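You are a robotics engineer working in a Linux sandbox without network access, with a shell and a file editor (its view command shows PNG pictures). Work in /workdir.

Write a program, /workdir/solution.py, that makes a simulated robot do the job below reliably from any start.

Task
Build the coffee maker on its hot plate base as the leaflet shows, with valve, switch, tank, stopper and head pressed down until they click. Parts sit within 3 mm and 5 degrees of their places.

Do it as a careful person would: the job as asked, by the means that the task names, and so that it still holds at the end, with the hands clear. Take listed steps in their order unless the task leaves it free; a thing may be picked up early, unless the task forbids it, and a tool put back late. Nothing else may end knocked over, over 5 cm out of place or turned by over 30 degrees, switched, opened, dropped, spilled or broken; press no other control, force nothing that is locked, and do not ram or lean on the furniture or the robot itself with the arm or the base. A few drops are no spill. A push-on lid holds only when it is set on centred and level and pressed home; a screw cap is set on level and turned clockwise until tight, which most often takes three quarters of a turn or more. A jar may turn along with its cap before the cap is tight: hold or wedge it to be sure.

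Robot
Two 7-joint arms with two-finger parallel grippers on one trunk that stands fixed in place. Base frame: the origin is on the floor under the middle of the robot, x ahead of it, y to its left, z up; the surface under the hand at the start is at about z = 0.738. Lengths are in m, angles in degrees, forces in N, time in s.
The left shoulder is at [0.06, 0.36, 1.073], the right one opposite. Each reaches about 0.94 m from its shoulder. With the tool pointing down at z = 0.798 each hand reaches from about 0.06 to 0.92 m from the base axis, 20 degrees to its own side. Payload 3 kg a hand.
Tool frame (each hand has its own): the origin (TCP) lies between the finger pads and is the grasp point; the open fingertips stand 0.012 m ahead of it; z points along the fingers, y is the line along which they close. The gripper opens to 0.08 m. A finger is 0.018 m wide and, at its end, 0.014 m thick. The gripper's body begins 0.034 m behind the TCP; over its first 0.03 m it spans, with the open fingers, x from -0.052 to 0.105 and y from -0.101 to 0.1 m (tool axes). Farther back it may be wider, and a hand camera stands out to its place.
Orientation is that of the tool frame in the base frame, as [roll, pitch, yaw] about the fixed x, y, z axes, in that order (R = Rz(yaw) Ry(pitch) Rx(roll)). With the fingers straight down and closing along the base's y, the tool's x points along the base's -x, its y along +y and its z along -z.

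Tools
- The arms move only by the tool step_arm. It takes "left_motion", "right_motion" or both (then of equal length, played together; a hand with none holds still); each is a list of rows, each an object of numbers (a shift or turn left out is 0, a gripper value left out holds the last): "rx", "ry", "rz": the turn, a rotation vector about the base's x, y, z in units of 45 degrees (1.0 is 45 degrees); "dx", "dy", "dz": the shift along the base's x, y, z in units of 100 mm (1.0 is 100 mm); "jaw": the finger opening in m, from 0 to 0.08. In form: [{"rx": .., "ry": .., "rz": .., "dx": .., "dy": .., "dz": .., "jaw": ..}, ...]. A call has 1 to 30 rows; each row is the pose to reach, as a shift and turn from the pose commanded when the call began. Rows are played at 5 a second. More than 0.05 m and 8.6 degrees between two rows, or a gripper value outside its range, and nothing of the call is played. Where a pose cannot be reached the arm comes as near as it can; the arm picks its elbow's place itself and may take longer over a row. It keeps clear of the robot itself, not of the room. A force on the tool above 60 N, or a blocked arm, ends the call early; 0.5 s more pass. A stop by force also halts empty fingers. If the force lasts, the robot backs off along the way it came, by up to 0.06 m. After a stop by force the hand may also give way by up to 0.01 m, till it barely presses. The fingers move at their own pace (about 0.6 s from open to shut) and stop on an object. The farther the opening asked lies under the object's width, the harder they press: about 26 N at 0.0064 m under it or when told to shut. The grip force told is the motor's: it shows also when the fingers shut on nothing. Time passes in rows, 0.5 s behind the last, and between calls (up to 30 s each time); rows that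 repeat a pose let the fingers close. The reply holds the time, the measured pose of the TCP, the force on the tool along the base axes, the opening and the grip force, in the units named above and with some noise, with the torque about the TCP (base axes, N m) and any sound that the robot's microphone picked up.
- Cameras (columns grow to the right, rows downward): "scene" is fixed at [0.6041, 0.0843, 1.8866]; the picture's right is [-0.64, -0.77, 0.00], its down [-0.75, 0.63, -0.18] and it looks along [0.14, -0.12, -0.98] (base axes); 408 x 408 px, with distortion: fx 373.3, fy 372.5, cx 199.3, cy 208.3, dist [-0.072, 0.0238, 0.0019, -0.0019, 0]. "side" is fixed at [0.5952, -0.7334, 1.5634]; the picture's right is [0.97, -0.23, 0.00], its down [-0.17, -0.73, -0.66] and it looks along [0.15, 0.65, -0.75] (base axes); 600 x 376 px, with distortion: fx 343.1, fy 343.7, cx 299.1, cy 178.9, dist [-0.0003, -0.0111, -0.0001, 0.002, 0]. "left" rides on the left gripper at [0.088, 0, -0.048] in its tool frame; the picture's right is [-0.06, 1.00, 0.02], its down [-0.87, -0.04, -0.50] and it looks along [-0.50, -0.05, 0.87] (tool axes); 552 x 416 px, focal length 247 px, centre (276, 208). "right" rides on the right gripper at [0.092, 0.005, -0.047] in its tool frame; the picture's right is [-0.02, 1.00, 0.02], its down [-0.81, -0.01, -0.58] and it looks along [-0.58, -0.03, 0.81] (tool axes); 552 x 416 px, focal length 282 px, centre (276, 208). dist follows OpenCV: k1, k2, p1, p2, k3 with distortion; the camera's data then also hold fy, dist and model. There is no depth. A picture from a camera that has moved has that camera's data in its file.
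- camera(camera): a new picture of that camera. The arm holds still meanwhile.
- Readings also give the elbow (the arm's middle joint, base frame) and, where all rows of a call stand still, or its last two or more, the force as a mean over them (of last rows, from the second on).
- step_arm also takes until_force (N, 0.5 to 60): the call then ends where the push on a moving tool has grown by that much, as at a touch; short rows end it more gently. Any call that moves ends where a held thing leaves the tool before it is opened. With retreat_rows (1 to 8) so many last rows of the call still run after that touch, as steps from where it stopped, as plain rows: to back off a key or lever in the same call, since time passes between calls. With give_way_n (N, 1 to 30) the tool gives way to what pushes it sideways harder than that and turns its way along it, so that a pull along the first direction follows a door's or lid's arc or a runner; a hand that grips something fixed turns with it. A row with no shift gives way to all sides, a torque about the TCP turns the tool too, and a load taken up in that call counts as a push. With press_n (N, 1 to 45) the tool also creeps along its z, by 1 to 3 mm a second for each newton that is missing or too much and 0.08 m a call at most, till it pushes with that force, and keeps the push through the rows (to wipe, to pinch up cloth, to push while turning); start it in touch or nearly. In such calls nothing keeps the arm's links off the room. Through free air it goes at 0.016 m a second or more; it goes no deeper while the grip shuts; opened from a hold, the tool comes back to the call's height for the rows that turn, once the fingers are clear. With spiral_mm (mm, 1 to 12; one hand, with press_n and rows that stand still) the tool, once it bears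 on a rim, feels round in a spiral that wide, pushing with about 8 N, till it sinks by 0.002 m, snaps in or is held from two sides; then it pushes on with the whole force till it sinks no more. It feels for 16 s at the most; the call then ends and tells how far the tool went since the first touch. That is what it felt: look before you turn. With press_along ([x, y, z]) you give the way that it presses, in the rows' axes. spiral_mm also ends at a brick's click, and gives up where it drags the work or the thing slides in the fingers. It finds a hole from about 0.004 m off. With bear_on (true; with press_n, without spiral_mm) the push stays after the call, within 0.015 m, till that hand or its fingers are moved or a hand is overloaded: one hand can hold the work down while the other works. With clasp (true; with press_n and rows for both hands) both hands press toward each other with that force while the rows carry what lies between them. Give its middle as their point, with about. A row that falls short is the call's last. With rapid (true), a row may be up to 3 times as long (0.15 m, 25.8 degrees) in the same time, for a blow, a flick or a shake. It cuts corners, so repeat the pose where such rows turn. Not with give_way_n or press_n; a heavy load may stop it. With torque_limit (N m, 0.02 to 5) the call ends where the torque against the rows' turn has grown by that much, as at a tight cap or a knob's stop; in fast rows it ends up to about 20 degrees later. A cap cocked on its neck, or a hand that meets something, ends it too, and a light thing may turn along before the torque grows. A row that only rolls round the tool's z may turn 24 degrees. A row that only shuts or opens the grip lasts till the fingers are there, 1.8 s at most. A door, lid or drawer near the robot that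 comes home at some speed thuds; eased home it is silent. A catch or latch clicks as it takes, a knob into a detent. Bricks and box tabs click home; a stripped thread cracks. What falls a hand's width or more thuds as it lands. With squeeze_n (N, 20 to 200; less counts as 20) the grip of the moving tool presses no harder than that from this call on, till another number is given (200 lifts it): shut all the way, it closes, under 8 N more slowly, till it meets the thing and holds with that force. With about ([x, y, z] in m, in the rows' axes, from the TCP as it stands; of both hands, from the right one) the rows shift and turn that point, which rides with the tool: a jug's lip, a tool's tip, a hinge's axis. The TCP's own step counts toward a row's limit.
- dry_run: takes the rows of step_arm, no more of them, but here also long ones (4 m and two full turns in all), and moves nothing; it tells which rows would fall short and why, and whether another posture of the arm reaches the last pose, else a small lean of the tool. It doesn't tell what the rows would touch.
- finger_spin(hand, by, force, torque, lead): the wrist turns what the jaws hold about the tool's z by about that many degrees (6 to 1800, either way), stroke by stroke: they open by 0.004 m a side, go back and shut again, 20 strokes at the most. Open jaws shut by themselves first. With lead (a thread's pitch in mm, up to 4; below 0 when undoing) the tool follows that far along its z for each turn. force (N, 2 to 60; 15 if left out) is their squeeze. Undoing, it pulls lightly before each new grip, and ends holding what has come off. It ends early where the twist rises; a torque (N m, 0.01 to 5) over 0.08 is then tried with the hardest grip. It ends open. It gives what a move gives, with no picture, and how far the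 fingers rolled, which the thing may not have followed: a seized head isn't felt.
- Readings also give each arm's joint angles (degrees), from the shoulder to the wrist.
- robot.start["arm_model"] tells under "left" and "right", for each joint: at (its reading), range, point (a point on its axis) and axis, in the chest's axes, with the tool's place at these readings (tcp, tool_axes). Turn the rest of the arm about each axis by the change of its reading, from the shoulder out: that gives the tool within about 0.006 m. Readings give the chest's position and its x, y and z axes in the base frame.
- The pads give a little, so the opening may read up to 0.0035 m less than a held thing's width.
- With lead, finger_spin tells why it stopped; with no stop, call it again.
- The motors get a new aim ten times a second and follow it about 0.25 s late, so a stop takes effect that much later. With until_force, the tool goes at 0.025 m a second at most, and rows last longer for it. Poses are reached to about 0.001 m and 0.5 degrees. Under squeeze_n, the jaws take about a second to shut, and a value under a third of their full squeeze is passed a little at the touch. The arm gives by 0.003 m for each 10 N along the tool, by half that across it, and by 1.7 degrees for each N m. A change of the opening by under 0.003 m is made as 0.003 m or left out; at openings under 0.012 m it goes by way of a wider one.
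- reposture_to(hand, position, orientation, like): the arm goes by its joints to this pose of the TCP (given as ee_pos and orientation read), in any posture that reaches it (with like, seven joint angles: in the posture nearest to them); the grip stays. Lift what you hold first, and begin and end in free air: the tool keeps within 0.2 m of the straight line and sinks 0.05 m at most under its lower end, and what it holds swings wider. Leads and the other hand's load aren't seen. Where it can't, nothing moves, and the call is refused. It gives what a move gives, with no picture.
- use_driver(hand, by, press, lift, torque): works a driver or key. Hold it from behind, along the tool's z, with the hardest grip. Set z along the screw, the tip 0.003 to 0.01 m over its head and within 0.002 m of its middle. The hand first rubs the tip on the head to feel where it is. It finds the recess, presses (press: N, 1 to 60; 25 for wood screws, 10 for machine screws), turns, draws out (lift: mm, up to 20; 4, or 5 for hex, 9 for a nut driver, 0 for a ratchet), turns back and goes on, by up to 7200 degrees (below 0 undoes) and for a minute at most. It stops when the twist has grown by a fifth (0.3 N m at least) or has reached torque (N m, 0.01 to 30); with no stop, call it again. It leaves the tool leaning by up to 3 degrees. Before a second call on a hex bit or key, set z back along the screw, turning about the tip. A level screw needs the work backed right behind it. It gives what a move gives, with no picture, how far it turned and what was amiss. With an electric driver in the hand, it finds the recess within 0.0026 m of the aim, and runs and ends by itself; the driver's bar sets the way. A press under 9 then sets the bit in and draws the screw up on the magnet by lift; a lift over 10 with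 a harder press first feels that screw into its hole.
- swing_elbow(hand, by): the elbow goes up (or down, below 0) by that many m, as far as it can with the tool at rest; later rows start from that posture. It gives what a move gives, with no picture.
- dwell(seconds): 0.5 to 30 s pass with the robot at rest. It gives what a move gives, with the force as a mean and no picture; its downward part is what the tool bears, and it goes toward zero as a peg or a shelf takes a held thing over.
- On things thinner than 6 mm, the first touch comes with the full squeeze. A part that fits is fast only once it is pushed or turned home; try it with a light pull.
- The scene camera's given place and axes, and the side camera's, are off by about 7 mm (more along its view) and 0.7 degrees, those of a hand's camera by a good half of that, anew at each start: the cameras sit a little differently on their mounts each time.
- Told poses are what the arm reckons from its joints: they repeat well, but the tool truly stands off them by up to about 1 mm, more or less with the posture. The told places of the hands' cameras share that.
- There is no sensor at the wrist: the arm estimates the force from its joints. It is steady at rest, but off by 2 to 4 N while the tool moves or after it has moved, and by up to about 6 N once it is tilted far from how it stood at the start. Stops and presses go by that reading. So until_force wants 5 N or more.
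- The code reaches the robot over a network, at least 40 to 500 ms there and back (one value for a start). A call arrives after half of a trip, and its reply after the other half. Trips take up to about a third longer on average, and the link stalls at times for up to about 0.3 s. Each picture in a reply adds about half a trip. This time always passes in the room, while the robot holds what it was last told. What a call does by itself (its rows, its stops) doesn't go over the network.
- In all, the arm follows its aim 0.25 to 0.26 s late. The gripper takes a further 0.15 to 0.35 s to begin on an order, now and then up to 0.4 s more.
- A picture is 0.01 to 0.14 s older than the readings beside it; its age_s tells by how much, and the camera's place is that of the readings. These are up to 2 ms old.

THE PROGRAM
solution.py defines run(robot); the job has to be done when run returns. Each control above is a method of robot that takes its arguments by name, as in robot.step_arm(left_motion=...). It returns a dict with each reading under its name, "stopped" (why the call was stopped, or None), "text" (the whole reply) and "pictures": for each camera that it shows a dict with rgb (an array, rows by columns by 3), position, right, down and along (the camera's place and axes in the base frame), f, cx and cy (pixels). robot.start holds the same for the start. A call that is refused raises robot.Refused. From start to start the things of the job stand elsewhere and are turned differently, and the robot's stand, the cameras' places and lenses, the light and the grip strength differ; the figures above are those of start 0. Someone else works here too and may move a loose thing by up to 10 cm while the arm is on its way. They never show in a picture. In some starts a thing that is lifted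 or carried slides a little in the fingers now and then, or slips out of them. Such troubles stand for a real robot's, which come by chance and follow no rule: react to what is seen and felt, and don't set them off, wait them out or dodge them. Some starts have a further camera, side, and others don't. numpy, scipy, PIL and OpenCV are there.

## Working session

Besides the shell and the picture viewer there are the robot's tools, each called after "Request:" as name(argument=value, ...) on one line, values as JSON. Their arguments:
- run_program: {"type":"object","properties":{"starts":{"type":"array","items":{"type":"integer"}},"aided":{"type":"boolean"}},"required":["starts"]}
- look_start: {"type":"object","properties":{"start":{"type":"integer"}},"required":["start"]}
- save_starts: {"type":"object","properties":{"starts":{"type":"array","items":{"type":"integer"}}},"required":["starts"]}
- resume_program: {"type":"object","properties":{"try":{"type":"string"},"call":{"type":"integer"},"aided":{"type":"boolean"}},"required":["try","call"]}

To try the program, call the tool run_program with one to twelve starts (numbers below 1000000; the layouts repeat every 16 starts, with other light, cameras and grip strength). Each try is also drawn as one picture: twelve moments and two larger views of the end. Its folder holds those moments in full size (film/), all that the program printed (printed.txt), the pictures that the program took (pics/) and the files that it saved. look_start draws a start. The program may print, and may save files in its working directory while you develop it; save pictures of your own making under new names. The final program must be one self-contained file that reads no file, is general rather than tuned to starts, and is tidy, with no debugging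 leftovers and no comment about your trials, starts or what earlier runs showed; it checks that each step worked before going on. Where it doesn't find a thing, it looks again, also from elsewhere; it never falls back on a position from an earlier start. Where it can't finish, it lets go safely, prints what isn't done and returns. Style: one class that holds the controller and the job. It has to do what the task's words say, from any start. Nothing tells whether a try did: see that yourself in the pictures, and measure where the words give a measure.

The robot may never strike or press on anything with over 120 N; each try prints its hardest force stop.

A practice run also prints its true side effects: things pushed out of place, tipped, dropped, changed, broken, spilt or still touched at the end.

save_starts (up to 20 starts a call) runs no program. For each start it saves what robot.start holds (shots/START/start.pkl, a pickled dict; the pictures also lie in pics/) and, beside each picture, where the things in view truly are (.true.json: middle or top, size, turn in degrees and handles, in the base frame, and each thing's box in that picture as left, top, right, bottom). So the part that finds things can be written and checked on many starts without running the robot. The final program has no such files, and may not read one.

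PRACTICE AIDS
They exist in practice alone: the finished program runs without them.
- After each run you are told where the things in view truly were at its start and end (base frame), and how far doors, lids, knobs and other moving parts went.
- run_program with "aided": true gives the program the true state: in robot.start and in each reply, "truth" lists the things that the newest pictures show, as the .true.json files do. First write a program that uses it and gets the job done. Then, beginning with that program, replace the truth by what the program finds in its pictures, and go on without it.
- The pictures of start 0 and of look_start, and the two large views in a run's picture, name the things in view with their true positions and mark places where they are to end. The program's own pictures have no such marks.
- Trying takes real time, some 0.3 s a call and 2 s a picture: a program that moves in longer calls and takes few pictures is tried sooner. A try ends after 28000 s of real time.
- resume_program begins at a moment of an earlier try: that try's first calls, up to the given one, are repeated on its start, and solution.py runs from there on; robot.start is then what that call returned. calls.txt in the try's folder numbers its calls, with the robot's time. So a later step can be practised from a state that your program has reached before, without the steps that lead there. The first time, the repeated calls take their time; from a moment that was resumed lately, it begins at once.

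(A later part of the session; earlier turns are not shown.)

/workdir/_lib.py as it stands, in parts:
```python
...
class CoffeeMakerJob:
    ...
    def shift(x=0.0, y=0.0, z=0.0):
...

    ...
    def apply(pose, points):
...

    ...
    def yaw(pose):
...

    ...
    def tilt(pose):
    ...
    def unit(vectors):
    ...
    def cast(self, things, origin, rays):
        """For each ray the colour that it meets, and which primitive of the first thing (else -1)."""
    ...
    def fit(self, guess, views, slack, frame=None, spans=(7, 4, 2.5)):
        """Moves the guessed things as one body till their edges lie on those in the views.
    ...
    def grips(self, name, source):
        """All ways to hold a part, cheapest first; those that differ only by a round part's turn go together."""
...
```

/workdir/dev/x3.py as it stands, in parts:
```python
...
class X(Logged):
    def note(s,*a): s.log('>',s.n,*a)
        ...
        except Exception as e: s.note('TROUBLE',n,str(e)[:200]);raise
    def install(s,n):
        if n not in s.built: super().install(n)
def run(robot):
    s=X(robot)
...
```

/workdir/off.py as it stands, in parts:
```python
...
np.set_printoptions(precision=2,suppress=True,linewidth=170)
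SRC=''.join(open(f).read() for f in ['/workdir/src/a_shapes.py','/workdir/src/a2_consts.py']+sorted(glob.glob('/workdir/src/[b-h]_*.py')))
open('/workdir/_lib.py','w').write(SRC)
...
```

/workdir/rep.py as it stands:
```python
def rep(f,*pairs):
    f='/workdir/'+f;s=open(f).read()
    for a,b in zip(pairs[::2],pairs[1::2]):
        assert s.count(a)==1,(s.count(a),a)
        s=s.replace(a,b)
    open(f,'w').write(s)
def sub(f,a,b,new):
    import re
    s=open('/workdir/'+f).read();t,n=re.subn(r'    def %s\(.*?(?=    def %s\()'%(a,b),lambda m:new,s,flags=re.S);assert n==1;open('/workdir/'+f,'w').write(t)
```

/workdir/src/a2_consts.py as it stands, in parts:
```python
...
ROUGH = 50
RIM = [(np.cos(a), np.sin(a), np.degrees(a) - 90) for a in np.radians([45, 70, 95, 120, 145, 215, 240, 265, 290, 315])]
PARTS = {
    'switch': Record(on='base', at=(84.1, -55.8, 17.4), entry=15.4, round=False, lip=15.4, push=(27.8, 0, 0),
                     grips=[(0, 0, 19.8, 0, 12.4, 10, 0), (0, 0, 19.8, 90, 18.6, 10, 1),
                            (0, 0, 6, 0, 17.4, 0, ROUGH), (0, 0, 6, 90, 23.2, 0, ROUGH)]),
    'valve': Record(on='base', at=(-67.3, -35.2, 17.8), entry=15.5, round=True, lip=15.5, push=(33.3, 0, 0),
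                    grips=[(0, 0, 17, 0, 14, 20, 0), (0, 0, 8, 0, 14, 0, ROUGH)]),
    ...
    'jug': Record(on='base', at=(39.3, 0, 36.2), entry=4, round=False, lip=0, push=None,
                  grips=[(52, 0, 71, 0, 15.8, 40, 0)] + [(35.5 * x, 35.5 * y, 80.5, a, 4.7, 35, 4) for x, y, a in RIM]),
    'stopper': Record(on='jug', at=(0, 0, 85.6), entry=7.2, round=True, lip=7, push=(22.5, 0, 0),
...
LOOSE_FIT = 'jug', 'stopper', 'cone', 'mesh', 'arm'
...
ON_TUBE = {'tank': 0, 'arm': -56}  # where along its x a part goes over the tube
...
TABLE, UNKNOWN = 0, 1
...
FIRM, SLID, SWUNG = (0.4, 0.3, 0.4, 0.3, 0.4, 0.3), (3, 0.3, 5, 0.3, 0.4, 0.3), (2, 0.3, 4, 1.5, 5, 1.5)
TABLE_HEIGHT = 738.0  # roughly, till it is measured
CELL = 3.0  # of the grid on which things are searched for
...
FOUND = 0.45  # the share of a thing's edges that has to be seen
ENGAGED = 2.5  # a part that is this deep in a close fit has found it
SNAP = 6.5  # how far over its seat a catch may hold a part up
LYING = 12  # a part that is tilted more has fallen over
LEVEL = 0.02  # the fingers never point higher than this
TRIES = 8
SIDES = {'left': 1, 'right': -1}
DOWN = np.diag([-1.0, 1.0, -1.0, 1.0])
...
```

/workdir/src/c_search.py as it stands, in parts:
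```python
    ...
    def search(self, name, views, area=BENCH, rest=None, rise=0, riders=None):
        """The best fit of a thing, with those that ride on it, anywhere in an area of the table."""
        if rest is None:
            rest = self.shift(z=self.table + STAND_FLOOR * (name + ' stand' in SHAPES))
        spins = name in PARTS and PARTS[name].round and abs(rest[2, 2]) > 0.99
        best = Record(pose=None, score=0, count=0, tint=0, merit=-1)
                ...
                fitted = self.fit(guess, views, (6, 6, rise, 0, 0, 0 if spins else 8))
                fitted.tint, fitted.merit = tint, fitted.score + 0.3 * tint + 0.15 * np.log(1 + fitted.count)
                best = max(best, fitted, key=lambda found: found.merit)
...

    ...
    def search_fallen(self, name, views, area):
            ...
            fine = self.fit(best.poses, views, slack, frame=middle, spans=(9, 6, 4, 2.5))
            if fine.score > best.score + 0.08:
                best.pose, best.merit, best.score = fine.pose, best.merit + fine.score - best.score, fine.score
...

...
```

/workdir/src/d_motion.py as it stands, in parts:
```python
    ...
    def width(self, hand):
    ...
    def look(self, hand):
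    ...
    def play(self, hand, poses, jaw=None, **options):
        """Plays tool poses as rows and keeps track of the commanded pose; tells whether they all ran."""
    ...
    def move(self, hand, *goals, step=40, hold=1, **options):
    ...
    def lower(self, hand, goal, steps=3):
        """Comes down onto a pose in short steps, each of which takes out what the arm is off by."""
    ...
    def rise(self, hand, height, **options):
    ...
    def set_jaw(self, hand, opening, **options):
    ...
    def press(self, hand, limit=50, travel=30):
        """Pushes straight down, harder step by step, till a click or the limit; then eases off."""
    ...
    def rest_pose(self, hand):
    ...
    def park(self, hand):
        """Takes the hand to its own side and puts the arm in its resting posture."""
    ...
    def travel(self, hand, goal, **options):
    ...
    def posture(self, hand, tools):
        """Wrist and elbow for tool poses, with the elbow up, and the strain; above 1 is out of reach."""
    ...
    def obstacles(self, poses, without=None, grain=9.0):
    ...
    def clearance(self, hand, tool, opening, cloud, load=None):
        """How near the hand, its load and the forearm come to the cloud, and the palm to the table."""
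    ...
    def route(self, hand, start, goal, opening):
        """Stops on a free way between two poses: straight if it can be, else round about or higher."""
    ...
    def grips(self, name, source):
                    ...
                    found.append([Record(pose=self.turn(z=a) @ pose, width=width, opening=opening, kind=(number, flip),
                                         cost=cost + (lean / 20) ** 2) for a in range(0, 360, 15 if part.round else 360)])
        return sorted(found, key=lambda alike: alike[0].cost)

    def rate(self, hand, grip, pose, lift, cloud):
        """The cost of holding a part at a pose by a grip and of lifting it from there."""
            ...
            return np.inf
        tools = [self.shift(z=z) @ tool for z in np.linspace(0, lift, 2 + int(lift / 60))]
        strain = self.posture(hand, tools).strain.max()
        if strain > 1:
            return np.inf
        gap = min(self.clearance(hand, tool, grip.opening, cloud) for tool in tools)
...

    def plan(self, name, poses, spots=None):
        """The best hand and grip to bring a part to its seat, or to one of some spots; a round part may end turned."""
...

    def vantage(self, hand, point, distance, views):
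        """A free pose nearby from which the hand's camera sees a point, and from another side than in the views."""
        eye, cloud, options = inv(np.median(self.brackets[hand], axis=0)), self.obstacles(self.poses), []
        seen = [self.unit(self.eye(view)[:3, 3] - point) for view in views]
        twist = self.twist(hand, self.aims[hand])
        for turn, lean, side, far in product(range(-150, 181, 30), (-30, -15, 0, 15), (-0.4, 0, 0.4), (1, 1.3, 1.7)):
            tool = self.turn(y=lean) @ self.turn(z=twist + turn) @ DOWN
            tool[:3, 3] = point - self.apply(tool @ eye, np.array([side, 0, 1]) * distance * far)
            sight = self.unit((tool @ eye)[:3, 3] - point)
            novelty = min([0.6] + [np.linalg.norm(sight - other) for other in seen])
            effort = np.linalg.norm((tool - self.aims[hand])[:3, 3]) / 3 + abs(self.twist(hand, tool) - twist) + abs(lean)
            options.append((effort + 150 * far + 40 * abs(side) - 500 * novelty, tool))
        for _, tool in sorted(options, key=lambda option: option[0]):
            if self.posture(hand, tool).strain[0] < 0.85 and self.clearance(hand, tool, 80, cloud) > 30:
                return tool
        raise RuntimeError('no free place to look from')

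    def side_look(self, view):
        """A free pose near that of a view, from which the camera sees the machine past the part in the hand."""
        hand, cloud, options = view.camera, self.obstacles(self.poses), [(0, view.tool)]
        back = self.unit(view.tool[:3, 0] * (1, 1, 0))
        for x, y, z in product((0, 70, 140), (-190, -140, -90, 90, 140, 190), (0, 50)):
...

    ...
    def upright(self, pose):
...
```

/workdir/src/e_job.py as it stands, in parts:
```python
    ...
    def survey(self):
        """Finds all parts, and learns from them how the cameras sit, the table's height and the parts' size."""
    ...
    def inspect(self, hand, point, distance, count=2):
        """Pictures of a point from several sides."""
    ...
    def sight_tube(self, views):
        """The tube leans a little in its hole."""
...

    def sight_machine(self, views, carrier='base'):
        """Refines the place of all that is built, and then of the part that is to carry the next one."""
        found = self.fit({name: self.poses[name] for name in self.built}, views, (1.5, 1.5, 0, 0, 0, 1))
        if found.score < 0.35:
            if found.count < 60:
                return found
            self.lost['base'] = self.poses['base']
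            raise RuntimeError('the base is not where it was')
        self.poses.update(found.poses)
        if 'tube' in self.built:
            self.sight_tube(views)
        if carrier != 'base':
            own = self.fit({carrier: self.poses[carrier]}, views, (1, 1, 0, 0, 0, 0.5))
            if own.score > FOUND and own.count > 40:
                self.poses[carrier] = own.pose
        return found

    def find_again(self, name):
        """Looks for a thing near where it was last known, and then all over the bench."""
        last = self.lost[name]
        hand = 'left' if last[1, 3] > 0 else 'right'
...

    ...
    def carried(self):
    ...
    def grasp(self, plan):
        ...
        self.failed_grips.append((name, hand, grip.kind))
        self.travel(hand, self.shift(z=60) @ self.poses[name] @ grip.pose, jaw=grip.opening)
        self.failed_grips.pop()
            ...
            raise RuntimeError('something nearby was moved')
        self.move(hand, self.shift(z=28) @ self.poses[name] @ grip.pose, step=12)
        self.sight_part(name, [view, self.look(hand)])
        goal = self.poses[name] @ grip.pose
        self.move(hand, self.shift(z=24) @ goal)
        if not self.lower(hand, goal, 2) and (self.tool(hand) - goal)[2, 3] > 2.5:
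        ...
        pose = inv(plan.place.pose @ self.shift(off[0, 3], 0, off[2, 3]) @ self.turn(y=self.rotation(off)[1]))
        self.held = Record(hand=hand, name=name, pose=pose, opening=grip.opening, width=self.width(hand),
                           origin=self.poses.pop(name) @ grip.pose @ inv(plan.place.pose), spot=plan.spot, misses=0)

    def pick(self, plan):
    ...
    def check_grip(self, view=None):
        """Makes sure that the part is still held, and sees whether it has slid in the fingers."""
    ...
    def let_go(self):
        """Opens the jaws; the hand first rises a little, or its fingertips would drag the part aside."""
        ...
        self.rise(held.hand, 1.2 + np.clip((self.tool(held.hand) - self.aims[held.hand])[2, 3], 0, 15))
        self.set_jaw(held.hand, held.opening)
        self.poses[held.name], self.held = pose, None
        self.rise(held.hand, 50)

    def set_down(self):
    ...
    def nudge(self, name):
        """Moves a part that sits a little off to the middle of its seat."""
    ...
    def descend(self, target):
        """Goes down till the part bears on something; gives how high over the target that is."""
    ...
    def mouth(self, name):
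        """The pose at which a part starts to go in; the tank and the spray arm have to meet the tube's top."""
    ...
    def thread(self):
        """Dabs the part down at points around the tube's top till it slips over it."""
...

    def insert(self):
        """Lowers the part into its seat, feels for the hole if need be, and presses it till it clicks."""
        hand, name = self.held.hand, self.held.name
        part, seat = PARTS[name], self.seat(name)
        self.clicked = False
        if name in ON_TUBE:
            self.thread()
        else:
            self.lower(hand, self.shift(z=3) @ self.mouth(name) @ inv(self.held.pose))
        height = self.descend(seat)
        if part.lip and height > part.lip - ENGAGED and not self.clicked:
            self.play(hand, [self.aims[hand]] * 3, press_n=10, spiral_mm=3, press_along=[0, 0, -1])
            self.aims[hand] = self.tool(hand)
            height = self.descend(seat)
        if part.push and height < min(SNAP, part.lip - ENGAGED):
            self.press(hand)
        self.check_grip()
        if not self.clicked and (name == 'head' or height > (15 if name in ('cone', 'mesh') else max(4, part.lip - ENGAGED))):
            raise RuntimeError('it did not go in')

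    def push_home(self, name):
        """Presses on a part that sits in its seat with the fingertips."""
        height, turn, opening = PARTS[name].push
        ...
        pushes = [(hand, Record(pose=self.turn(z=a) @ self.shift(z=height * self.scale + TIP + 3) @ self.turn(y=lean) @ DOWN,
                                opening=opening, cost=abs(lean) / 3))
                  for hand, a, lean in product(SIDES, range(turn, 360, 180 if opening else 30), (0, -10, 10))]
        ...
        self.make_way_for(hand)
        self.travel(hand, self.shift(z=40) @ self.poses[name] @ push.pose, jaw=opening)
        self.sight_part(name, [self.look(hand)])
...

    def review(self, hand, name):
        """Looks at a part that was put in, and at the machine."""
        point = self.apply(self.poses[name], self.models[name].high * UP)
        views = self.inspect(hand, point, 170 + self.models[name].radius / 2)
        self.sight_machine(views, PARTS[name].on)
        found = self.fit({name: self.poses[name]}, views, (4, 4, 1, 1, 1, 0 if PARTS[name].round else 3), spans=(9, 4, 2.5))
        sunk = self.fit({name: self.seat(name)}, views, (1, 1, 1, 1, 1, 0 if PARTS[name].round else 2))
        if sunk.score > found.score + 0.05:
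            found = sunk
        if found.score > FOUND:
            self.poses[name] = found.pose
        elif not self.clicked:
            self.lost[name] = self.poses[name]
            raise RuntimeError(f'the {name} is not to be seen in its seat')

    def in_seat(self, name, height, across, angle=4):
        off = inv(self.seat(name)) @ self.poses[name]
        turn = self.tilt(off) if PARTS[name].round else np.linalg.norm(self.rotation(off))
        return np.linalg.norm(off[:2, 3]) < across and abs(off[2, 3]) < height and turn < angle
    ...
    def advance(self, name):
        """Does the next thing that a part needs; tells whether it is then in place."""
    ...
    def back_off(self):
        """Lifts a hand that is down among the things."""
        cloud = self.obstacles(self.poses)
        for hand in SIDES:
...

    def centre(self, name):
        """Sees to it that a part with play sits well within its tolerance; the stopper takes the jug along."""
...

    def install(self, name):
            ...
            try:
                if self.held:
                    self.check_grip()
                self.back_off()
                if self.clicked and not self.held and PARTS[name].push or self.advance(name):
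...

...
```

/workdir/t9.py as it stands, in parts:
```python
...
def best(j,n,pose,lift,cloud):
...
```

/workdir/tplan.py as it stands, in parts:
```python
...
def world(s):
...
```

```bash
cd /workdir && cp -r src src_bak2 && python3 - <<'E'
from rep import *
sub('src/e_job.py','sight_machine','find_again','''    def sight_machine(self, views, carrier='base'):
        """Refines the place of all that is built, and then of the part that is to carry the next one."""
        for marks in (('base', 'switch'), ('base', 'switch', 'head')):
            found = self.fit({name: self.poses[name] for name in marks if name in self.built}, views, (1.5, 1.5, 0, 0, 0, 1))
            if found.count > 100:
                break
        if found.score > 0.35:
            change = found.pose @ inv(self.poses['base'])
            self.poses.update({name: change @ self.poses[name] for name in self.built if name in self.poses})
        elif found.count > 60:
            self.lost['base'] = self.poses['base']
            raise RuntimeError('the base is not where it was')
        if 'tube' in self.built:
            self.sight_tube(views)
        if carrier != 'base':
            own = self.fit({carrier: self.poses[carrier]}, views, (1, 1, 0, 0, 0, 0.5))
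            if own.score > FOUND and own.count > 40:
                self.poses[carrier] = own.pose

''')
sub('src/e_job.py','insert','push_home','''    def insert(self):
        """Lowers the part into its seat, feels for the hole if need be, and presses it till it clicks."""
        hand, name = self.held.hand, self.held.name
        part, seat = PARTS[name], self.seat(name)
        self.clicked = False
        if name in ON_TUBE:
            self.thread()
        else:
            self.lower(hand, self.shift(z=3) @ self.mouth(name) @ inv(self.held.pose))
        height = self.descend(seat)
        if part.lip and height > ENGAGED * part.lip and not self.clicked:
            self.play(hand, [self.aims[hand]] * 3, press_n=10, spiral_mm=3, press_along=[0, 0, -1])
            self.aims[hand] = self.tool(hand)
            height = self.descend(seat)
        if part.push and height < part.lip - CHAMFER:
            self.press(hand)
        self.check_grip(None if self.clicked or not part.push else self.look(hand))
        enough = 15 if name in ('cone', 'mesh') else max(4, ENGAGED * part.lip)
        if not self.clicked and (name == 'head' or (self.carried() - seat)[2, 3] > enough):
            raise RuntimeError('it did not go in')

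''')
sub('src/e_job.py','review','in_seat','''    def review(self, hand, name):
        """Looks at a part that was put in, and at the machine; a jug is looked at along with its stopper."""
        model, spin = self.models[name], not PARTS[name].round
        riders = {'stopper': inv(self.poses[name]) @ self.seat('stopper')} if name == 'jug' and 'stopper' in self.built else {}
        views = self.inspect(hand, self.apply(self.poses[name], (*model.centre[:2], model.high[2] + 6)), 170 + model.radius / 2)
        self.sight_machine(views, PARTS[name].on)
        found, sunk = (self.fit({name: pose, **{other: pose @ place for other, place in riders.items()}},
                                views, (across, across, 1, 1, 1, 3 * spin), spans=(10, 5, 2.5))
                       for pose, across in ((self.poses[name], 4), (self.seat(name), 1)))
        if sunk.score > found.score + 0.05:
            found = sunk
        if found.score > FOUND:
            self.poses.update(found.poses)
        elif not self.clicked:
            self.lost[name] = self.poses[name]
            raise RuntimeError(f'the {name} is not to be seen in its seat')

''')
sub('src/d_motion.py','vantage','side_look','''    def vantage(self, hand, point, distance, views):
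        """A free pose nearby from which the hand's camera sees a point, and from another side than in the views."""
        eye, cloud = inv(np.median(self.brackets[hand], axis=0)), self.obstacles(self.poses)
        twist, tools, costs = self.twist(hand, self.aims[hand]), [], []
        for turn, lean, spot, far in product(range(-150, 181, 30), (-30, -15, 0, 15), PICTURE_SPOTS, (1, 1.3, 1.7)):
            tool = self.turn(y=lean) @ self.turn(z=twist + turn) @ DOWN
            tool[:3, 3] = point - self.apply(tool @ eye, np.r_[spot, 1] * distance * far)
            effort = np.linalg.norm((tool - self.aims[hand])[:3, 3]) / 3 + abs(self.twist(hand, tool) - twist) + abs(lean)
            tools.append(tool)
            costs.append(effort + 150 * far + 40 * np.linalg.norm(spot))
        sights = self.unit((tools @ eye)[:, :3, 3] - point)
        novelty = np.full(len(tools), 0.6)
        for view in views:
            novelty = np.minimum(novelty, np.linalg.norm(sights - self.unit(self.eye(view)[:3, 3] - point), axis=1))
        hidden = self.cast(list(self.poses.items()), point, sights)[0] > UNKNOWN
        for index in np.argsort(costs - 500 * novelty + 250 * hidden):
            if self.posture(hand, tools[index]).strain[0] < 0.85 and self.clearance(hand, tools[index], 80, cloud) > 30:
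                return tools[index]
        raise RuntimeError('no free place to look from')

''')
rep('src/a2_consts.py',
"ENGAGED = 2.5  # a part that is this deep in a close fit has found it\nSNAP = 6.5  # how far over its seat a catch may hold a part up\n",
"CHAMFER = 2.5  # a part that is this deep in a close fit has found it\nENGAGED = 0.65  # and it stays there once no more than this share of the fit is left\n",
"TABLE_HEIGHT = 738.0","PICTURE_SPOTS = (0, 0), (-0.4, 0), (0.4, 0), (0, -0.35)  # where in a picture a thing is well seen\nTABLE_HEIGHT = 738.0",
"grips=[(52, 0, 71, 0, 15.8, 40, 0)] + [(35.5 * x, 35.5 * y, 80.5, a, 4.7, 35, 4) for x, y, a in RIM]),",
"grips=[(52, 0, 71, 0, 15.8, 40, 0), (77, 0, 45, 0, 17.8, 85, ROUGH)]\n                  + [(35.7 * x, 35.7 * y, 80.5, a, 4.7, 35, 4) for x, y, a in RIM]),")
E
sed -n 1,14p tplan.py; cat > t17.py <<'E'
from tplan import *
for s in range(16):
    j=world(s);o=[]
    for n in PARTS:
        j.poses[n]=j.seat(n);j.built.append(n)
        if n in('head','cover'):
            t=time.time();q=j.plan('jug',j.poses,[j.seat('jug')])
            o.append(q and (q.hand,int(q.cost),int(180-j.tilt(q.pick.pose)),q.pick.kind,j.route(q.hand,j.rest_pose(q.hand),j.shift(z=60)@j.poses['jug']@q.pick.pose,80) is not None))
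    print(s,int(j.yaw(j.poses['base'])),*o)
E
export OMP_NUM_THREADS=1; timeout 500 python3 t17.py
```

```text
from off import *
import os
def world(s):
    T=tl.truth(s);tab=np.mean([T[l]['foot_top_z'][0]*1000 for n,l in LONG.items() if n not in('valve','tube')])
    j=mk(tscale(T),tab);j.poses=tposes(j,T);j.reply=tl.start(s);j.built=['base']
    for n in LONG: j.poses[n][2,3]=tab+2.8*(n in('valve','tube'))
    for n in('valve','tube'): j.poses[n+' stand']=j.poses[n]@j.shift(z=-2.8)
    j.room=ConvexHull(np.vstack([j.apply(p,j.models[n].cloud[::9]) for n,p in j.poses.items()])[:,:2]).equations
    if os.path.exists(f'pics/back{s}.pkl'): j.backdrop,j.room=pickle.load(open(f'pics/back{s}.pkl','rb'))
    return j
if __name__=='__main__':
  for s in map(int,sys.argv[1:]):
    j=world(s);t=time.time();o=[]
    for n in PARTS:
0 -119 ('right', 74, 40, (1, 180), True) ('right', 77, 40, (1, 180), True)
1 -69 ('right', 65, 45, (1, 180), True) ('right', 65, 45, (1, 180), True)
2 -54 None None
3 -103 ('right', 61, 45, (1, 180), True) ('right', 61, 45, (1, 180), True)
4 -78 ('right', 59, 45, (1, 180), True) ('right', 59, 45, (1, 180), True)
5 -104 ('right', 62, 45, (1, 180), True) ('right', 62, 45, (1, 180), True)
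6 -96 ('right', 61, 45, (1, 180), True) ('right', 61, 45, (1, 180), True)
7 -95 ('right', 60, 45, (1, 180), True) ('right', 60, 45, (1, 180), True)
8 -89 ('right', 60, 45, (1, 180), True) ('right', 60, 45, (1, 180), True)
9 -75 ('right', 59, 45, (1, 180), True) ('right', 60, 45, (1, 180), True)
10 -90 ('right', 60, 45, (1, 180), True) ('right', 60, 45, (1, 180), True)
11 -80 ('right', 59, 45, (1, 180), True) ('right', 59, 45, (1, 180), True)
12 -102 ('right', 60, 45, (1, 180), True) ('right', 60, 45, (1, 180), True)
13 -103 ('right', 62, 45, (1, 180), True) ('right', 62, 45, (1, 180), True)
14 -74 ('right', 59, 45, (1, 180), True) ('right', 59, 45, (1, 180), True)
15 -68 ('right', 65, 45, (1, 180), True) ('right', 65, 45, (1, 180), True)
```

```bash
cd /workdir && cat > t17b.py <<'E'
from tplan import *
j=world(2)
for n in list(PARTS)[:7]: j.poses[n]=j.seat(n);j.built.append(n)
P=j.poses['jug'];cloud=j.obstacles(j.poses,without='jug',grain=3.)
for (g,) in j.grips('jug',P):
    if g.kind[0]==1 and 25<180-j.tilt(g.pose)<70:
        T=[j.shift(z=z)@P@g.pose for z in(0,30,60)]
        print(g.kind,'%.0f'%(180-j.tilt(g.pose)),g.pose[0,2].round(1),j.posture('right',T).strain,[int(j.clearance('right',t,g.opening,cloud)) for t in T])
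E
export OMP_NUM_THREADS=1; python3 t17b.py
```

```text
(1, 180) 30 -0.5 [0.96 0.93 0.93] [3, -7, -7]
(1, 0) 30 -0.5 [0.96 0.93 0.93] [-16, -10, 11]
(1, 180) 35 -0.6 [1.06 1.03 1.02] [8, -3, -3]
(1, 0) 35 -0.6 [1.06 1.03 1.02] [-14, -7, 9]
(1, 180) 40 -0.6 [1.16 1.13 1.12] [14, 1, 2]
(1, 0) 40 -0.6 [1.16 1.13 1.12] [-20, -13, 7]
(1, 180) 45 -0.7 [1.27 1.23 1.21] [18, 7, 7]
(1, 0) 45 -0.7 [1.27 1.23 1.21] [-24, -15, 8]
(1, 180) 50 -0.8 [1.38 1.33 1.31] [22, 13, 13]
(1, 0) 50 -0.8 [1.38 1.33 1.31] [-19, -8, 11]
(1, 180) 55 -0.8 [1.49 1.44 1.4 ] [20, 19, 19]
(1, 0) 55 -0.8 [1.49 1.44 1.4 ] [-11, -1, 15]
(1, 180) 60 -0.9 [1.61 1.55 1.5 ] [11, 23, 22]
(1, 0) 60 -0.9 [1.61 1.55 1.5 ] [-4, 6, 21]
(1, 180) 65 -0.9 [1.72 1.65 1.6 ] [2, 23, 21]
(1, 0) 65 -0.9 [1.72 1.65 1.6 ] [4, 14, 21]
```

```bash
cd /workdir && python3 - <<'E'
from rep import *
rep('src/d_motion.py',
"""                                         cost=cost + (lean / 20) ** 2) for a in range(0, 360, 15 if part.round else 360)])
""","""                                         cost=cost + (lean / 20) ** 2, slant=name == 'jug' and 'head' in self.built)
                                  for a in range(0, 360, 15 if part.round else 360)])
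""",
"""    def rate(self, hand,""",'''    def over(self, pose, grip, height):
        """The tool's pose at a height over a grip; under the head the hand has to come in at a slant."""
        tool = pose @ grip.pose
        return self.shift(*-height * grip.slant * tool[:2, 2], height) @ tool

    def rate(self, hand,''',
"tools = [self.shift(z=z) @ tool for z in np.linspace(0, lift, 2 + int(lift / 60))]","tools = [self.over(pose, grip, z) for z in np.linspace(0, lift, 2 + int(lift / 60))]")
rep('src/a2_consts.py',"(77, 0, 45, 0, 17.8, 85, ROUGH)","(77, 0, 42, 0, 17.8, 60, ROUGH)")
rep('src/e_job.py',
"self.travel(hand, self.shift(z=60) @ self.poses[name] @ grip.pose, jaw=grip.opening)","self.travel(hand, self.over(self.poses[name], grip, 60), jaw=grip.opening)",
"self.move(hand, self.shift(z=28) @ self.poses[name] @ grip.pose, step=12)","self.move(hand, self.over(self.poses[name], grip, 28), step=12)",
"self.move(hand, self.shift(z=24) @ goal)","self.move(hand, self.over(self.poses[name], grip, 24))",
"pose=pose, opening=grip.opening, width=self.width(hand),","pose=pose, grip=plan.place, width=self.width(hand),",
"""        self.set_jaw(held.hand, held.opening)
        self.poses[held.name], self.held = pose, None
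        self.rise(held.hand, 50)
""","""        self.set_jaw(held.hand, held.grip.opening)
        self.poses[held.name], self.held = pose, None
        self.move(held.hand, self.over(self.aims[held.hand] @ inv(held.grip.pose), held.grip, 50), step=12)
""",
"opening=opening, cost=abs(lean) / 3))","opening=opening, cost=abs(lean) / 3, slant=False))",
"self.travel(hand, self.shift(z=40) @ self.poses[name] @ push.pose, jaw=opening)","self.travel(hand, self.over(self.poses[name], push, 40), jaw=opening)")
s=open('src/e_job.py').read();i=s.index('    def centre(self')
s=s[:i]+'''    def centre(self, name, limits=(1.3, 1.5, 1.8)):
        """Sees to it that a part with play sits well within its tolerance; the stopper takes the jug along."""
        if name == 'stopper':
            self.poses['jug'][:2, 3] = self.seat('jug')[:2, 3]
        if name in LOOSE_FIT:
            for across in limits:
                if self.in_seat(name, 2.5, across, 1.8 * across):
                    break
                self.nudge(name)
            if not self.in_seat(name, 2.5, 2.5):
                raise RuntimeError('it does not stay in its place')
            self.poses[name] = self.shift(z=self.seat(name)[2, 3] - self.table) @ self.upright(self.poses[name])
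        elif name != 'tube':
            self.poses[name] = self.seat(name)
        return True

    def install(self, name):
        pressed = self.clicked and PARTS[name].push and not self.held
        return (pressed or self.advance(name)) and self.centre(name)

    def recheck(self, name):
        """Looks again at a loose part that later steps may have jolted, and sets it right."""
        if self.held:
            self.let_go()
        self.review('right' if self.poses['base'][1, 0] < 0 else 'left', name)
        return self.centre(name, (1.8, 2.0))

    def persist(self, step, name):
        """Goes on with a step through troubles; tells whether it came to be done."""
        self.clicked = False
        for _ in range(TRIES):
            try:
                if self.held:
                    self.check_grip()
                self.back_off()
                if step(name):
                    return True
            except (RuntimeError, self.robot.Refused) as trouble:
                print(f'{name}: {trouble}')
        return False

    def build(self):
        self.survey()
        for name in PARTS:
            if not self.persist(self.install, name):
                return
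            self.built.append(name)
            if name == 'head':
                self.persist(self.recheck, 'jug')
        if not self.persist(self.recheck, 'jug'):
            self.built.remove('jug')

    def put_back(self):
        if self.held:
            self.held.spot = self.held.origin
            self.set_down()

    def park_both(self):
        for hand in SIDES:
            self.park(hand)

    def run(self):
        for step in (self.build, self.back_off, self.put_back, self.back_off, self.park_both):
            try:
                step()
            except (RuntimeError, self.robot.Refused) as trouble:
                print('Stopped:', trouble)
        left = [name for name in PARTS if name not in self.built]
        print('Not done: ' + ', '.join(left) if left else 'The coffee maker is built.')
'''
open('src/e_job.py','w').write(s)
rep('src/e_job.py','''        """Lifts a hand that is down among the things."""
''','''        """Lifts a hand that is down among the things; a part that is built in stays where it is."""
        if self.held and self.held.name in self.built:
            self.let_go()
''','''        if self.held:
            self.let_go()
        self.review('right\'''','''        self.review('right\'''')
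rep('src/c_search.py',"                fitted.tint, fitted.merit = tint,","                fitted.score *= min(1, fitted.count / 60)\n                fitted.tint, fitted.merit = tint,")
rep('src/c_search.py',"            if fine.score > best.score + 0.08:","            if fine.score > best.score + 0.08 and fine.count >= 60:")
rep('dev/x3.py',"""    def install(s,n):
        if n not in s.built: super().install(n)
""","""    def persist(s,step,n):
        if step.__name__=='install' and n in s.built: s.built.remove(n);return True
        return super().persist(step,n)
    def centre(s,n,*a):
        try: return super().centre(n,*a)
        except Exception as e: s.note('TROUBLE',n,str(e)[:200]);raise
""")
E
grep -n "held.opening\|SNAP" src/*.py; export OMP_NUM_THREADS=1; timeout 500 python3 t17.py | head -4; python3 build.py dev/x3.py
```

```text
0 -119 ('right', 59, 35, (1, 180), True) ('right', 59, 35, (1, 180), True)
1 -69 ('right', 61, 35, (1, 180), True) ('right', 61, 35, (1, 180), True)
2 -54 None None
3 -103 ('right', 57, 35, (1, 180), True) ('right', 57, 35, (1, 180), True)
1676 lines
```

```bash
cd /workdir && sed -i 's/j.shift(z=z)@P@g.pose/j.over(P,g,z)/; s/25<180-j.tilt(g.pose)<70/14<180-j.tilt(g.pose)<42/' t17b.py; export OMP_NUM_THREADS=1; python3 t17b.py
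```

```text
(1, 180) 15 -0.3 [0.67 0.69 0.73] [-12, -14, -8]
(1, 0) 15 -0.3 [0.67 0.69 0.73] [-16, -16, 4]
(1, 180) 20 -0.3 [0.76 0.79 0.84] [-8, -8, 0]
(1, 0) 20 -0.3 [0.76 0.79 0.84] [-16, -16, 1]
(1, 180) 25 -0.4 [0.86 0.9  0.97] [-1, -2, 10]
(1, 0) 25 -0.4 [0.86 0.9  0.97] [-16, -13, -4]
(1, 180) 30 -0.5 [0.96 1.02 1.09] [4, 5, 20]
(1, 0) 30 -0.5 [0.96 1.02 1.09] [-15, -16, 3]
(1, 180) 35 -0.6 [1.06 1.13 1.22] [10, 13, 30]
(1, 0) 35 -0.6 [1.06 1.13 1.22] [-15, -21, 13]
(1, 180) 40 -0.6 [1.16 1.24 1.35] [15, 20, 37]
(1, 0) 40 -0.6 [1.16 1.24 1.35] [-21, -12, 23]
```

```bash
cd /workdir && python3 - <<'E'
from rep import *
rep('src/d_motion.py',"        if strain > 1:\n","        if strain > 1 + 0.08 * grip.slant:\n","-height * grip.slant * tool[:2, 2]","-0.7 * height * grip.slant * tool[:2, 2]")
E
export OMP_NUM_THREADS=1; timeout 500 python3 t17.py 2>&1 | head -3; python3 build.py dev/x3.py
```

```text
0 -119 ('right', 60, 35, (1, 180), True) ('right', 60, 35, (1, 180), True)
1 -69 ('right', 62, 35, (1, 180), True) ('right', 62, 35, (1, 180), True)
2 -54 ('right', 84, 30, (1, 180), True) ('right', 84, 30, (1, 180), True)
1676 lines
```

Request:
run_program(starts=[115,130,116,117,118,119], aided=true)

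```text
start 115: the program ran to its end; ended at 760 s after 431 calls; force stops 0; side effects: none; picture: runs/020_start115/film.png
truly, at the start (base frame, m): hot plate base middle [0.691, -0.07, 0.757], turned -103.0 degrees; riser tube middle [0.87, -0.08, 0.838], turned -97.0 degrees; steel jug middle [0.743, -0.284, 0.783], turned -98.0 degrees; filter cone middle [0.763, -0.432, 0.765], turned -103.0 degrees; mesh filter middle [0.605, -0.449, 0.763], turned -113.0 degrees; spray arm middle [0.556, -0.296, 0.745], turned -95.0 degrees; top cover middle [0.703, 0.303, 0.751], turned -107.0 degrees; inlet valve middle [0.64, 0.139, 0.757], turned -97.0 degrees; rocker switch middle [0.681, -0.232, 0.752], turned -130.0 degrees; water tank middle [0.795, 0.138, 0.813], turned -110.0 degrees; jug stopper middle [0.655, -0.312, 0.749], turned -117.0 degrees; brew head middle [0.932, 0.293, 0.76], turned -59.0 degrees
truly, at the end (base frame, m): hot plate base middle [0.691, -0.07, 0.757], turned -102.0 degrees; riser tube middle [0.705, -0.007, 0.852], turned -123.0 degrees; steel jug middle [0.679, -0.126, 0.817], turned -102.0 degrees; filter cone middle [0.684, -0.107, 0.91], turned -84.0 degrees; mesh filter middle [0.684, -0.106, 0.912], turned -101.0 degrees; spray arm middle [0.693, -0.059, 0.946], turned -102.0 degrees; top cover middle [0.692, -0.07, 0.963], turned -102.0 degrees; inlet valve middle [0.672, 0.0, 0.771], turned -110.0 degrees; rocker switch middle [0.622, -0.138, 0.769], turned -102.0 degrees; water tank middle [0.705, -0.007, 0.845], turned -102.0 degrees; jug stopper middle [0.683, -0.107, 0.865], turned 6.0 degrees; brew head middle [0.692, -0.069, 0.934], turned -102.0 degrees
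The coffee maker is built.

start 130: the program ran to its end; ended at 856 s after 424 calls; force stops 1, the hardest at 136 N; side effects: none; picture: runs/020_start130/film.png
truly, at the start (base frame, m): hot plate base middle [0.697, 0.011, 0.752], turned -54.0 degrees; riser tube middle [0.884, -0.007, 0.832], turned -92.0 degrees; steel jug middle [0.891, -0.137, 0.777], turned -79.0 degrees; filter cone middle [0.843, -0.333, 0.76], turned -124.0 degrees; mesh filter middle [0.688, -0.413, 0.758], turned -117.0 degrees; spray arm middle [0.599, -0.225, 0.74], turned -98.0 degrees; top cover middle [0.665, 0.365, 0.746], turned -96.0 degrees; inlet valve middle [0.635, 0.19, 0.752], turned -92.0 degrees; rocker switch middle [0.787, -0.193, 0.747], turned -109.0 degrees; water tank middle [0.81, 0.18, 0.808], turned -85.0 degrees; jug stopper middle [0.699, -0.283, 0.744], turned -83.0 degrees; brew head middle [0.826, 0.363, 0.755], turned -91.0 degrees
truly, at the end (base frame, m): hot plate base middle [0.697, 0.011, 0.752], turned -53.0 degrees; riser tube middle [0.658, 0.062, 0.846], turned 8.0 degrees; steel jug middle [0.73, -0.035, 0.812], turned -55.0 degrees; filter cone middle [0.719, -0.019, 0.904], turned -133.0 degrees; mesh filter middle [0.72, -0.019, 0.906], turned -53.0 degrees; spray arm middle [0.69, 0.02, 0.939], turned -53.0 degrees; top cover middle [0.696, 0.012, 0.956], turned -53.0 degrees; rocker switch middle [0.702, -0.085, 0.764], turned -53.0 degrees; water tank middle [0.658, 0.062, 0.839], turned -53.0 degrees; jug stopper middle [0.719, -0.019, 0.86], turned -49.0 degrees; brew head middle [0.696, 0.012, 0.928], turned -53.0 degrees
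The coffee maker is built.

start 116: the program ran to its end; ended at 763 s after 345 calls; force stops 0; side effects: none; picture: runs/020_start116/film.png
truly, at the start (base frame, m): hot plate base middle [0.728, 0.038, 0.768], turned -78.0 degrees; riser tube middle [0.895, 0.034, 0.847], turned -91.0 degrees; steel jug middle [0.791, -0.192, 0.793], turned -88.0 degrees; filter cone middle [0.777, -0.382, 0.776], turned -71.0 degrees; mesh filter middle [0.613, -0.316, 0.774], turned -79.0 degrees; spray arm middle [0.61, -0.121, 0.756], turned -92.0 degrees; top cover middle [0.731, 0.392, 0.761], turned -94.0 degrees; inlet valve middle [0.642, 0.227, 0.767], turned -91.0 degrees; rocker switch middle [0.728, -0.136, 0.762], turned -53.0 degrees; water tank middle [0.805, 0.243, 0.823], turned -63.0 degrees; jug stopper middle [0.691, -0.219, 0.76], turned -88.0 degrees; brew head middle [0.91, 0.407, 0.771], turned -104.0 degrees
truly, at the end (base frame, m): hot plate base middle [0.728, 0.037, 0.768], turned -78.0 degrees; riser tube middle [0.714, 0.1, 0.861], turned -154.0 degrees; steel jug middle [0.74, -0.017, 0.827], turned -77.0 degrees; filter cone middle [0.736, 0.002, 0.919], turned -27.0 degrees; mesh filter middle [0.736, 0.002, 0.921], turned -77.0 degrees; spray arm middle [0.61, -0.121, 0.756], turned -92.0 degrees; top cover middle [0.731, 0.392, 0.761], turned -94.0 degrees; inlet valve middle [0.681, 0.093, 0.781], turned -78.0 degrees; rocker switch middle [0.693, -0.052, 0.779], turned -78.0 degrees; water tank middle [0.714, 0.1, 0.855], turned -77.0 degrees; jug stopper middle [0.736, 0.002, 0.875], turned -15.0 degrees; brew head middle [0.727, 0.039, 0.943], turned -77.0 degrees
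switch: the jug is not where it was
arm: there is no way to take it
arm: there is no way to take it
arm: there is no way to take it
arm: there is no way to take it
arm: there is no way to take it
arm: there is no way to take it
arm: there is no way to take it
arm: there is no way to take it
Not done: arm, cover

start 117: the program ran to its end; ended at 839 s after 445 calls; force stops 0; side effects: none; picture: runs/020_start117/film.png
truly, at the start (base frame, m): hot plate base middle [0.71, 0.087, 0.754], turned -105.0 degrees; riser tube middle [0.862, 0.109, 0.838], turned -85.0 degrees; steel jug middle [0.857, -0.061, 0.78], turned -90.0 degrees; filter cone middle [0.825, -0.278, 0.762], turned -62.0 degrees; mesh filter middle [0.702, -0.329, 0.76], turned -111.0 degrees; spray arm middle [0.602, -0.144, 0.741], turned -88.0 degrees; top cover middle [0.603, 0.486, 0.747], turned -69.0 degrees; inlet valve middle [0.59, 0.274, 0.753], turned -85.0 degrees; rocker switch middle [0.684, -0.048, 0.748], turned -48.0 degrees; water tank middle [0.771, 0.312, 0.812], turned -98.0 degrees; jug stopper middle [0.73, -0.154, 0.745], turned -95.0 degrees; brew head middle [0.82, 0.477, 0.757], turned -84.0 degrees
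truly, at the end (base frame, m): hot plate base middle [0.708, 0.087, 0.754], turned -104.0 degrees; riser tube middle [0.724, 0.153, 0.852], turned -38.0 degrees; steel jug middle [0.693, 0.028, 0.816], turned -104.0 degrees; filter cone middle [0.699, 0.049, 0.913], turned -41.0 degrees; mesh filter middle [0.699, 0.05, 0.915], turned -104.0 degrees; spray arm middle [0.711, 0.099, 0.951], turned -104.0 degrees; top cover middle [0.709, 0.088, 0.969], turned -104.0 degrees; rocker switch middle [0.634, 0.018, 0.765], turned -104.0 degrees; water tank middle [0.724, 0.153, 0.845], turned -104.0 degrees; jug stopper middle [0.698, 0.048, 0.867], turned -19.0 degrees; brew head middle [0.708, 0.088, 0.939], turned -104.0 degrees
mesh: stopped in row 5 (right hand): the held thing left the tool; the commanded pose is now the measured one
mesh: the mesh slipped out
The coffee maker is built.

start 118: the program ran to its end; ended at 265 s after 113 calls; force stops 0; side effects: none; picture: runs/020_start118/film.png
truly, at the start (base frame, m): hot plate base middle [0.682, 0.006, 0.758], turned -96.0 degrees; riser tube middle [0.867, 0.001, 0.841], turned -91.0 degrees; steel jug middle [0.638, -0.368, 0.784], turned 73.0 degrees; filter cone middle [0.827, -0.184, 0.767], turned -84.0 degrees; mesh filter middle [0.767, -0.367, 0.765], turned -88.0 degrees; spray arm middle [0.599, -0.208, 0.746], turned -98.0 degrees; top cover middle [0.695, 0.386, 0.752], turned -80.0 degrees; inlet valve middle [0.615, 0.194, 0.758], turned -91.0 degrees; rocker switch middle [0.699, -0.159, 0.753], turned -127.0 degrees; water tank middle [0.761, 0.169, 0.816], turned -86.0 degrees; jug stopper middle [0.711, -0.242, 0.75], turned -119.0 degrees; brew head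 middle [0.903, 0.38, 0.762], turned -88.0 degrees
truly, at the end (base frame, m): hot plate base middle [0.678, 0.005, 0.758], turned -93.0 degrees; riser tube middle [0.867, 0.001, 0.841], turned -91.0 degrees; steel jug middle [0.638, -0.368, 0.784], turned 73.0 degrees; filter cone middle [0.827, -0.184, 0.767], turned -84.0 degrees; mesh filter middle [0.767, -0.367, 0.765], turned -88.0 degrees; spray arm middle [0.599, -0.208, 0.746], turned -98.0 degrees; top cover middle [0.695, 0.386, 0.752], turned -80.0 degrees; inlet valve middle [0.66, 0.081, 0.779], turned -65.0 degrees; rocker switch middle [0.618, -0.075, 0.77], turned -93.0 degrees; water tank middle [0.761, 0.169, 0.816], turned -86.0 degrees; jug stopper middle [0.711, -0.242, 0.75], turned -119.0 degrees; brew head middle [0.903, 0.38, 0.762], turned -88.0 degrees
valve: the valve is not to be seen in its seat
valve: there is no way to take it
valve: there is no way to take it
valve: there is no way to take it
valve: there is no way to take it
valve: there is no way to take it
valve: there is no way to take it
valve: there is no way to take it
Not done: valve, tube, tank, jug, stopper, head, cone, mesh, arm, cover

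start 119: the program ran to its end; ended at 850 s after 442 calls; force stops 0; side effects: none; picture: runs/020_start119/film.png
truly, at the start (base frame, m): hot plate base middle [0.72, 0.078, 0.752], turned -95.0 degrees; riser tube middle [0.865, 0.077, 0.835], turned -87.0 degrees; steel jug middle [0.812, -0.32, 0.778], turned 169.0 degrees; filter cone middle [0.646, -0.327, 0.761], turned -74.0 degrees; mesh filter middle [0.854, -0.143, 0.759], turned -53.0 degrees; spray arm middle [0.615, -0.134, 0.74], turned -111.0 degrees; top cover middle [0.627, 0.434, 0.746], turned -61.0 degrees; inlet valve middle [0.599, 0.251, 0.752], turned -87.0 degrees; rocker switch middle [0.582, 0.008, 0.747], turned -76.0 degrees; water tank middle [0.724, 0.257, 0.81], turned -89.0 degrees; jug stopper middle [0.728, -0.187, 0.744], turned -94.0 degrees; brew head middle [0.819, 0.474, 0.756], turned -88.0 degrees
truly, at the end (base frame, m): hot plate base middle [0.72, 0.082, 0.752], turned -95.0 degrees; riser tube middle [0.726, 0.147, 0.849], turned -48.0 degrees; steel jug middle [0.714, 0.024, 0.814], turned -96.0 degrees; filter cone middle [0.717, 0.044, 0.908], turned 176.0 degrees; mesh filter middle [0.716, 0.044, 0.91], turned -95.0 degrees; spray arm middle [0.721, 0.092, 0.945], turned -95.0 degrees; top cover middle [0.72, 0.083, 0.963], turned -95.0 degrees; inlet valve middle [0.691, 0.151, 0.766], turned -91.0 degrees; rocker switch middle [0.658, 0.004, 0.764], turned -95.0 degrees; water tank middle [0.726, 0.147, 0.842], turned -95.0 degrees; jug stopper middle [0.716, 0.044, 0.863], turned -54.0 degrees; brew head middle [0.72, 0.083, 0.933], turned -95.0 degrees
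mesh: the fingers met something
mesh: the fingers met something
mesh: the fingers met something
The coffee maker is built.
```

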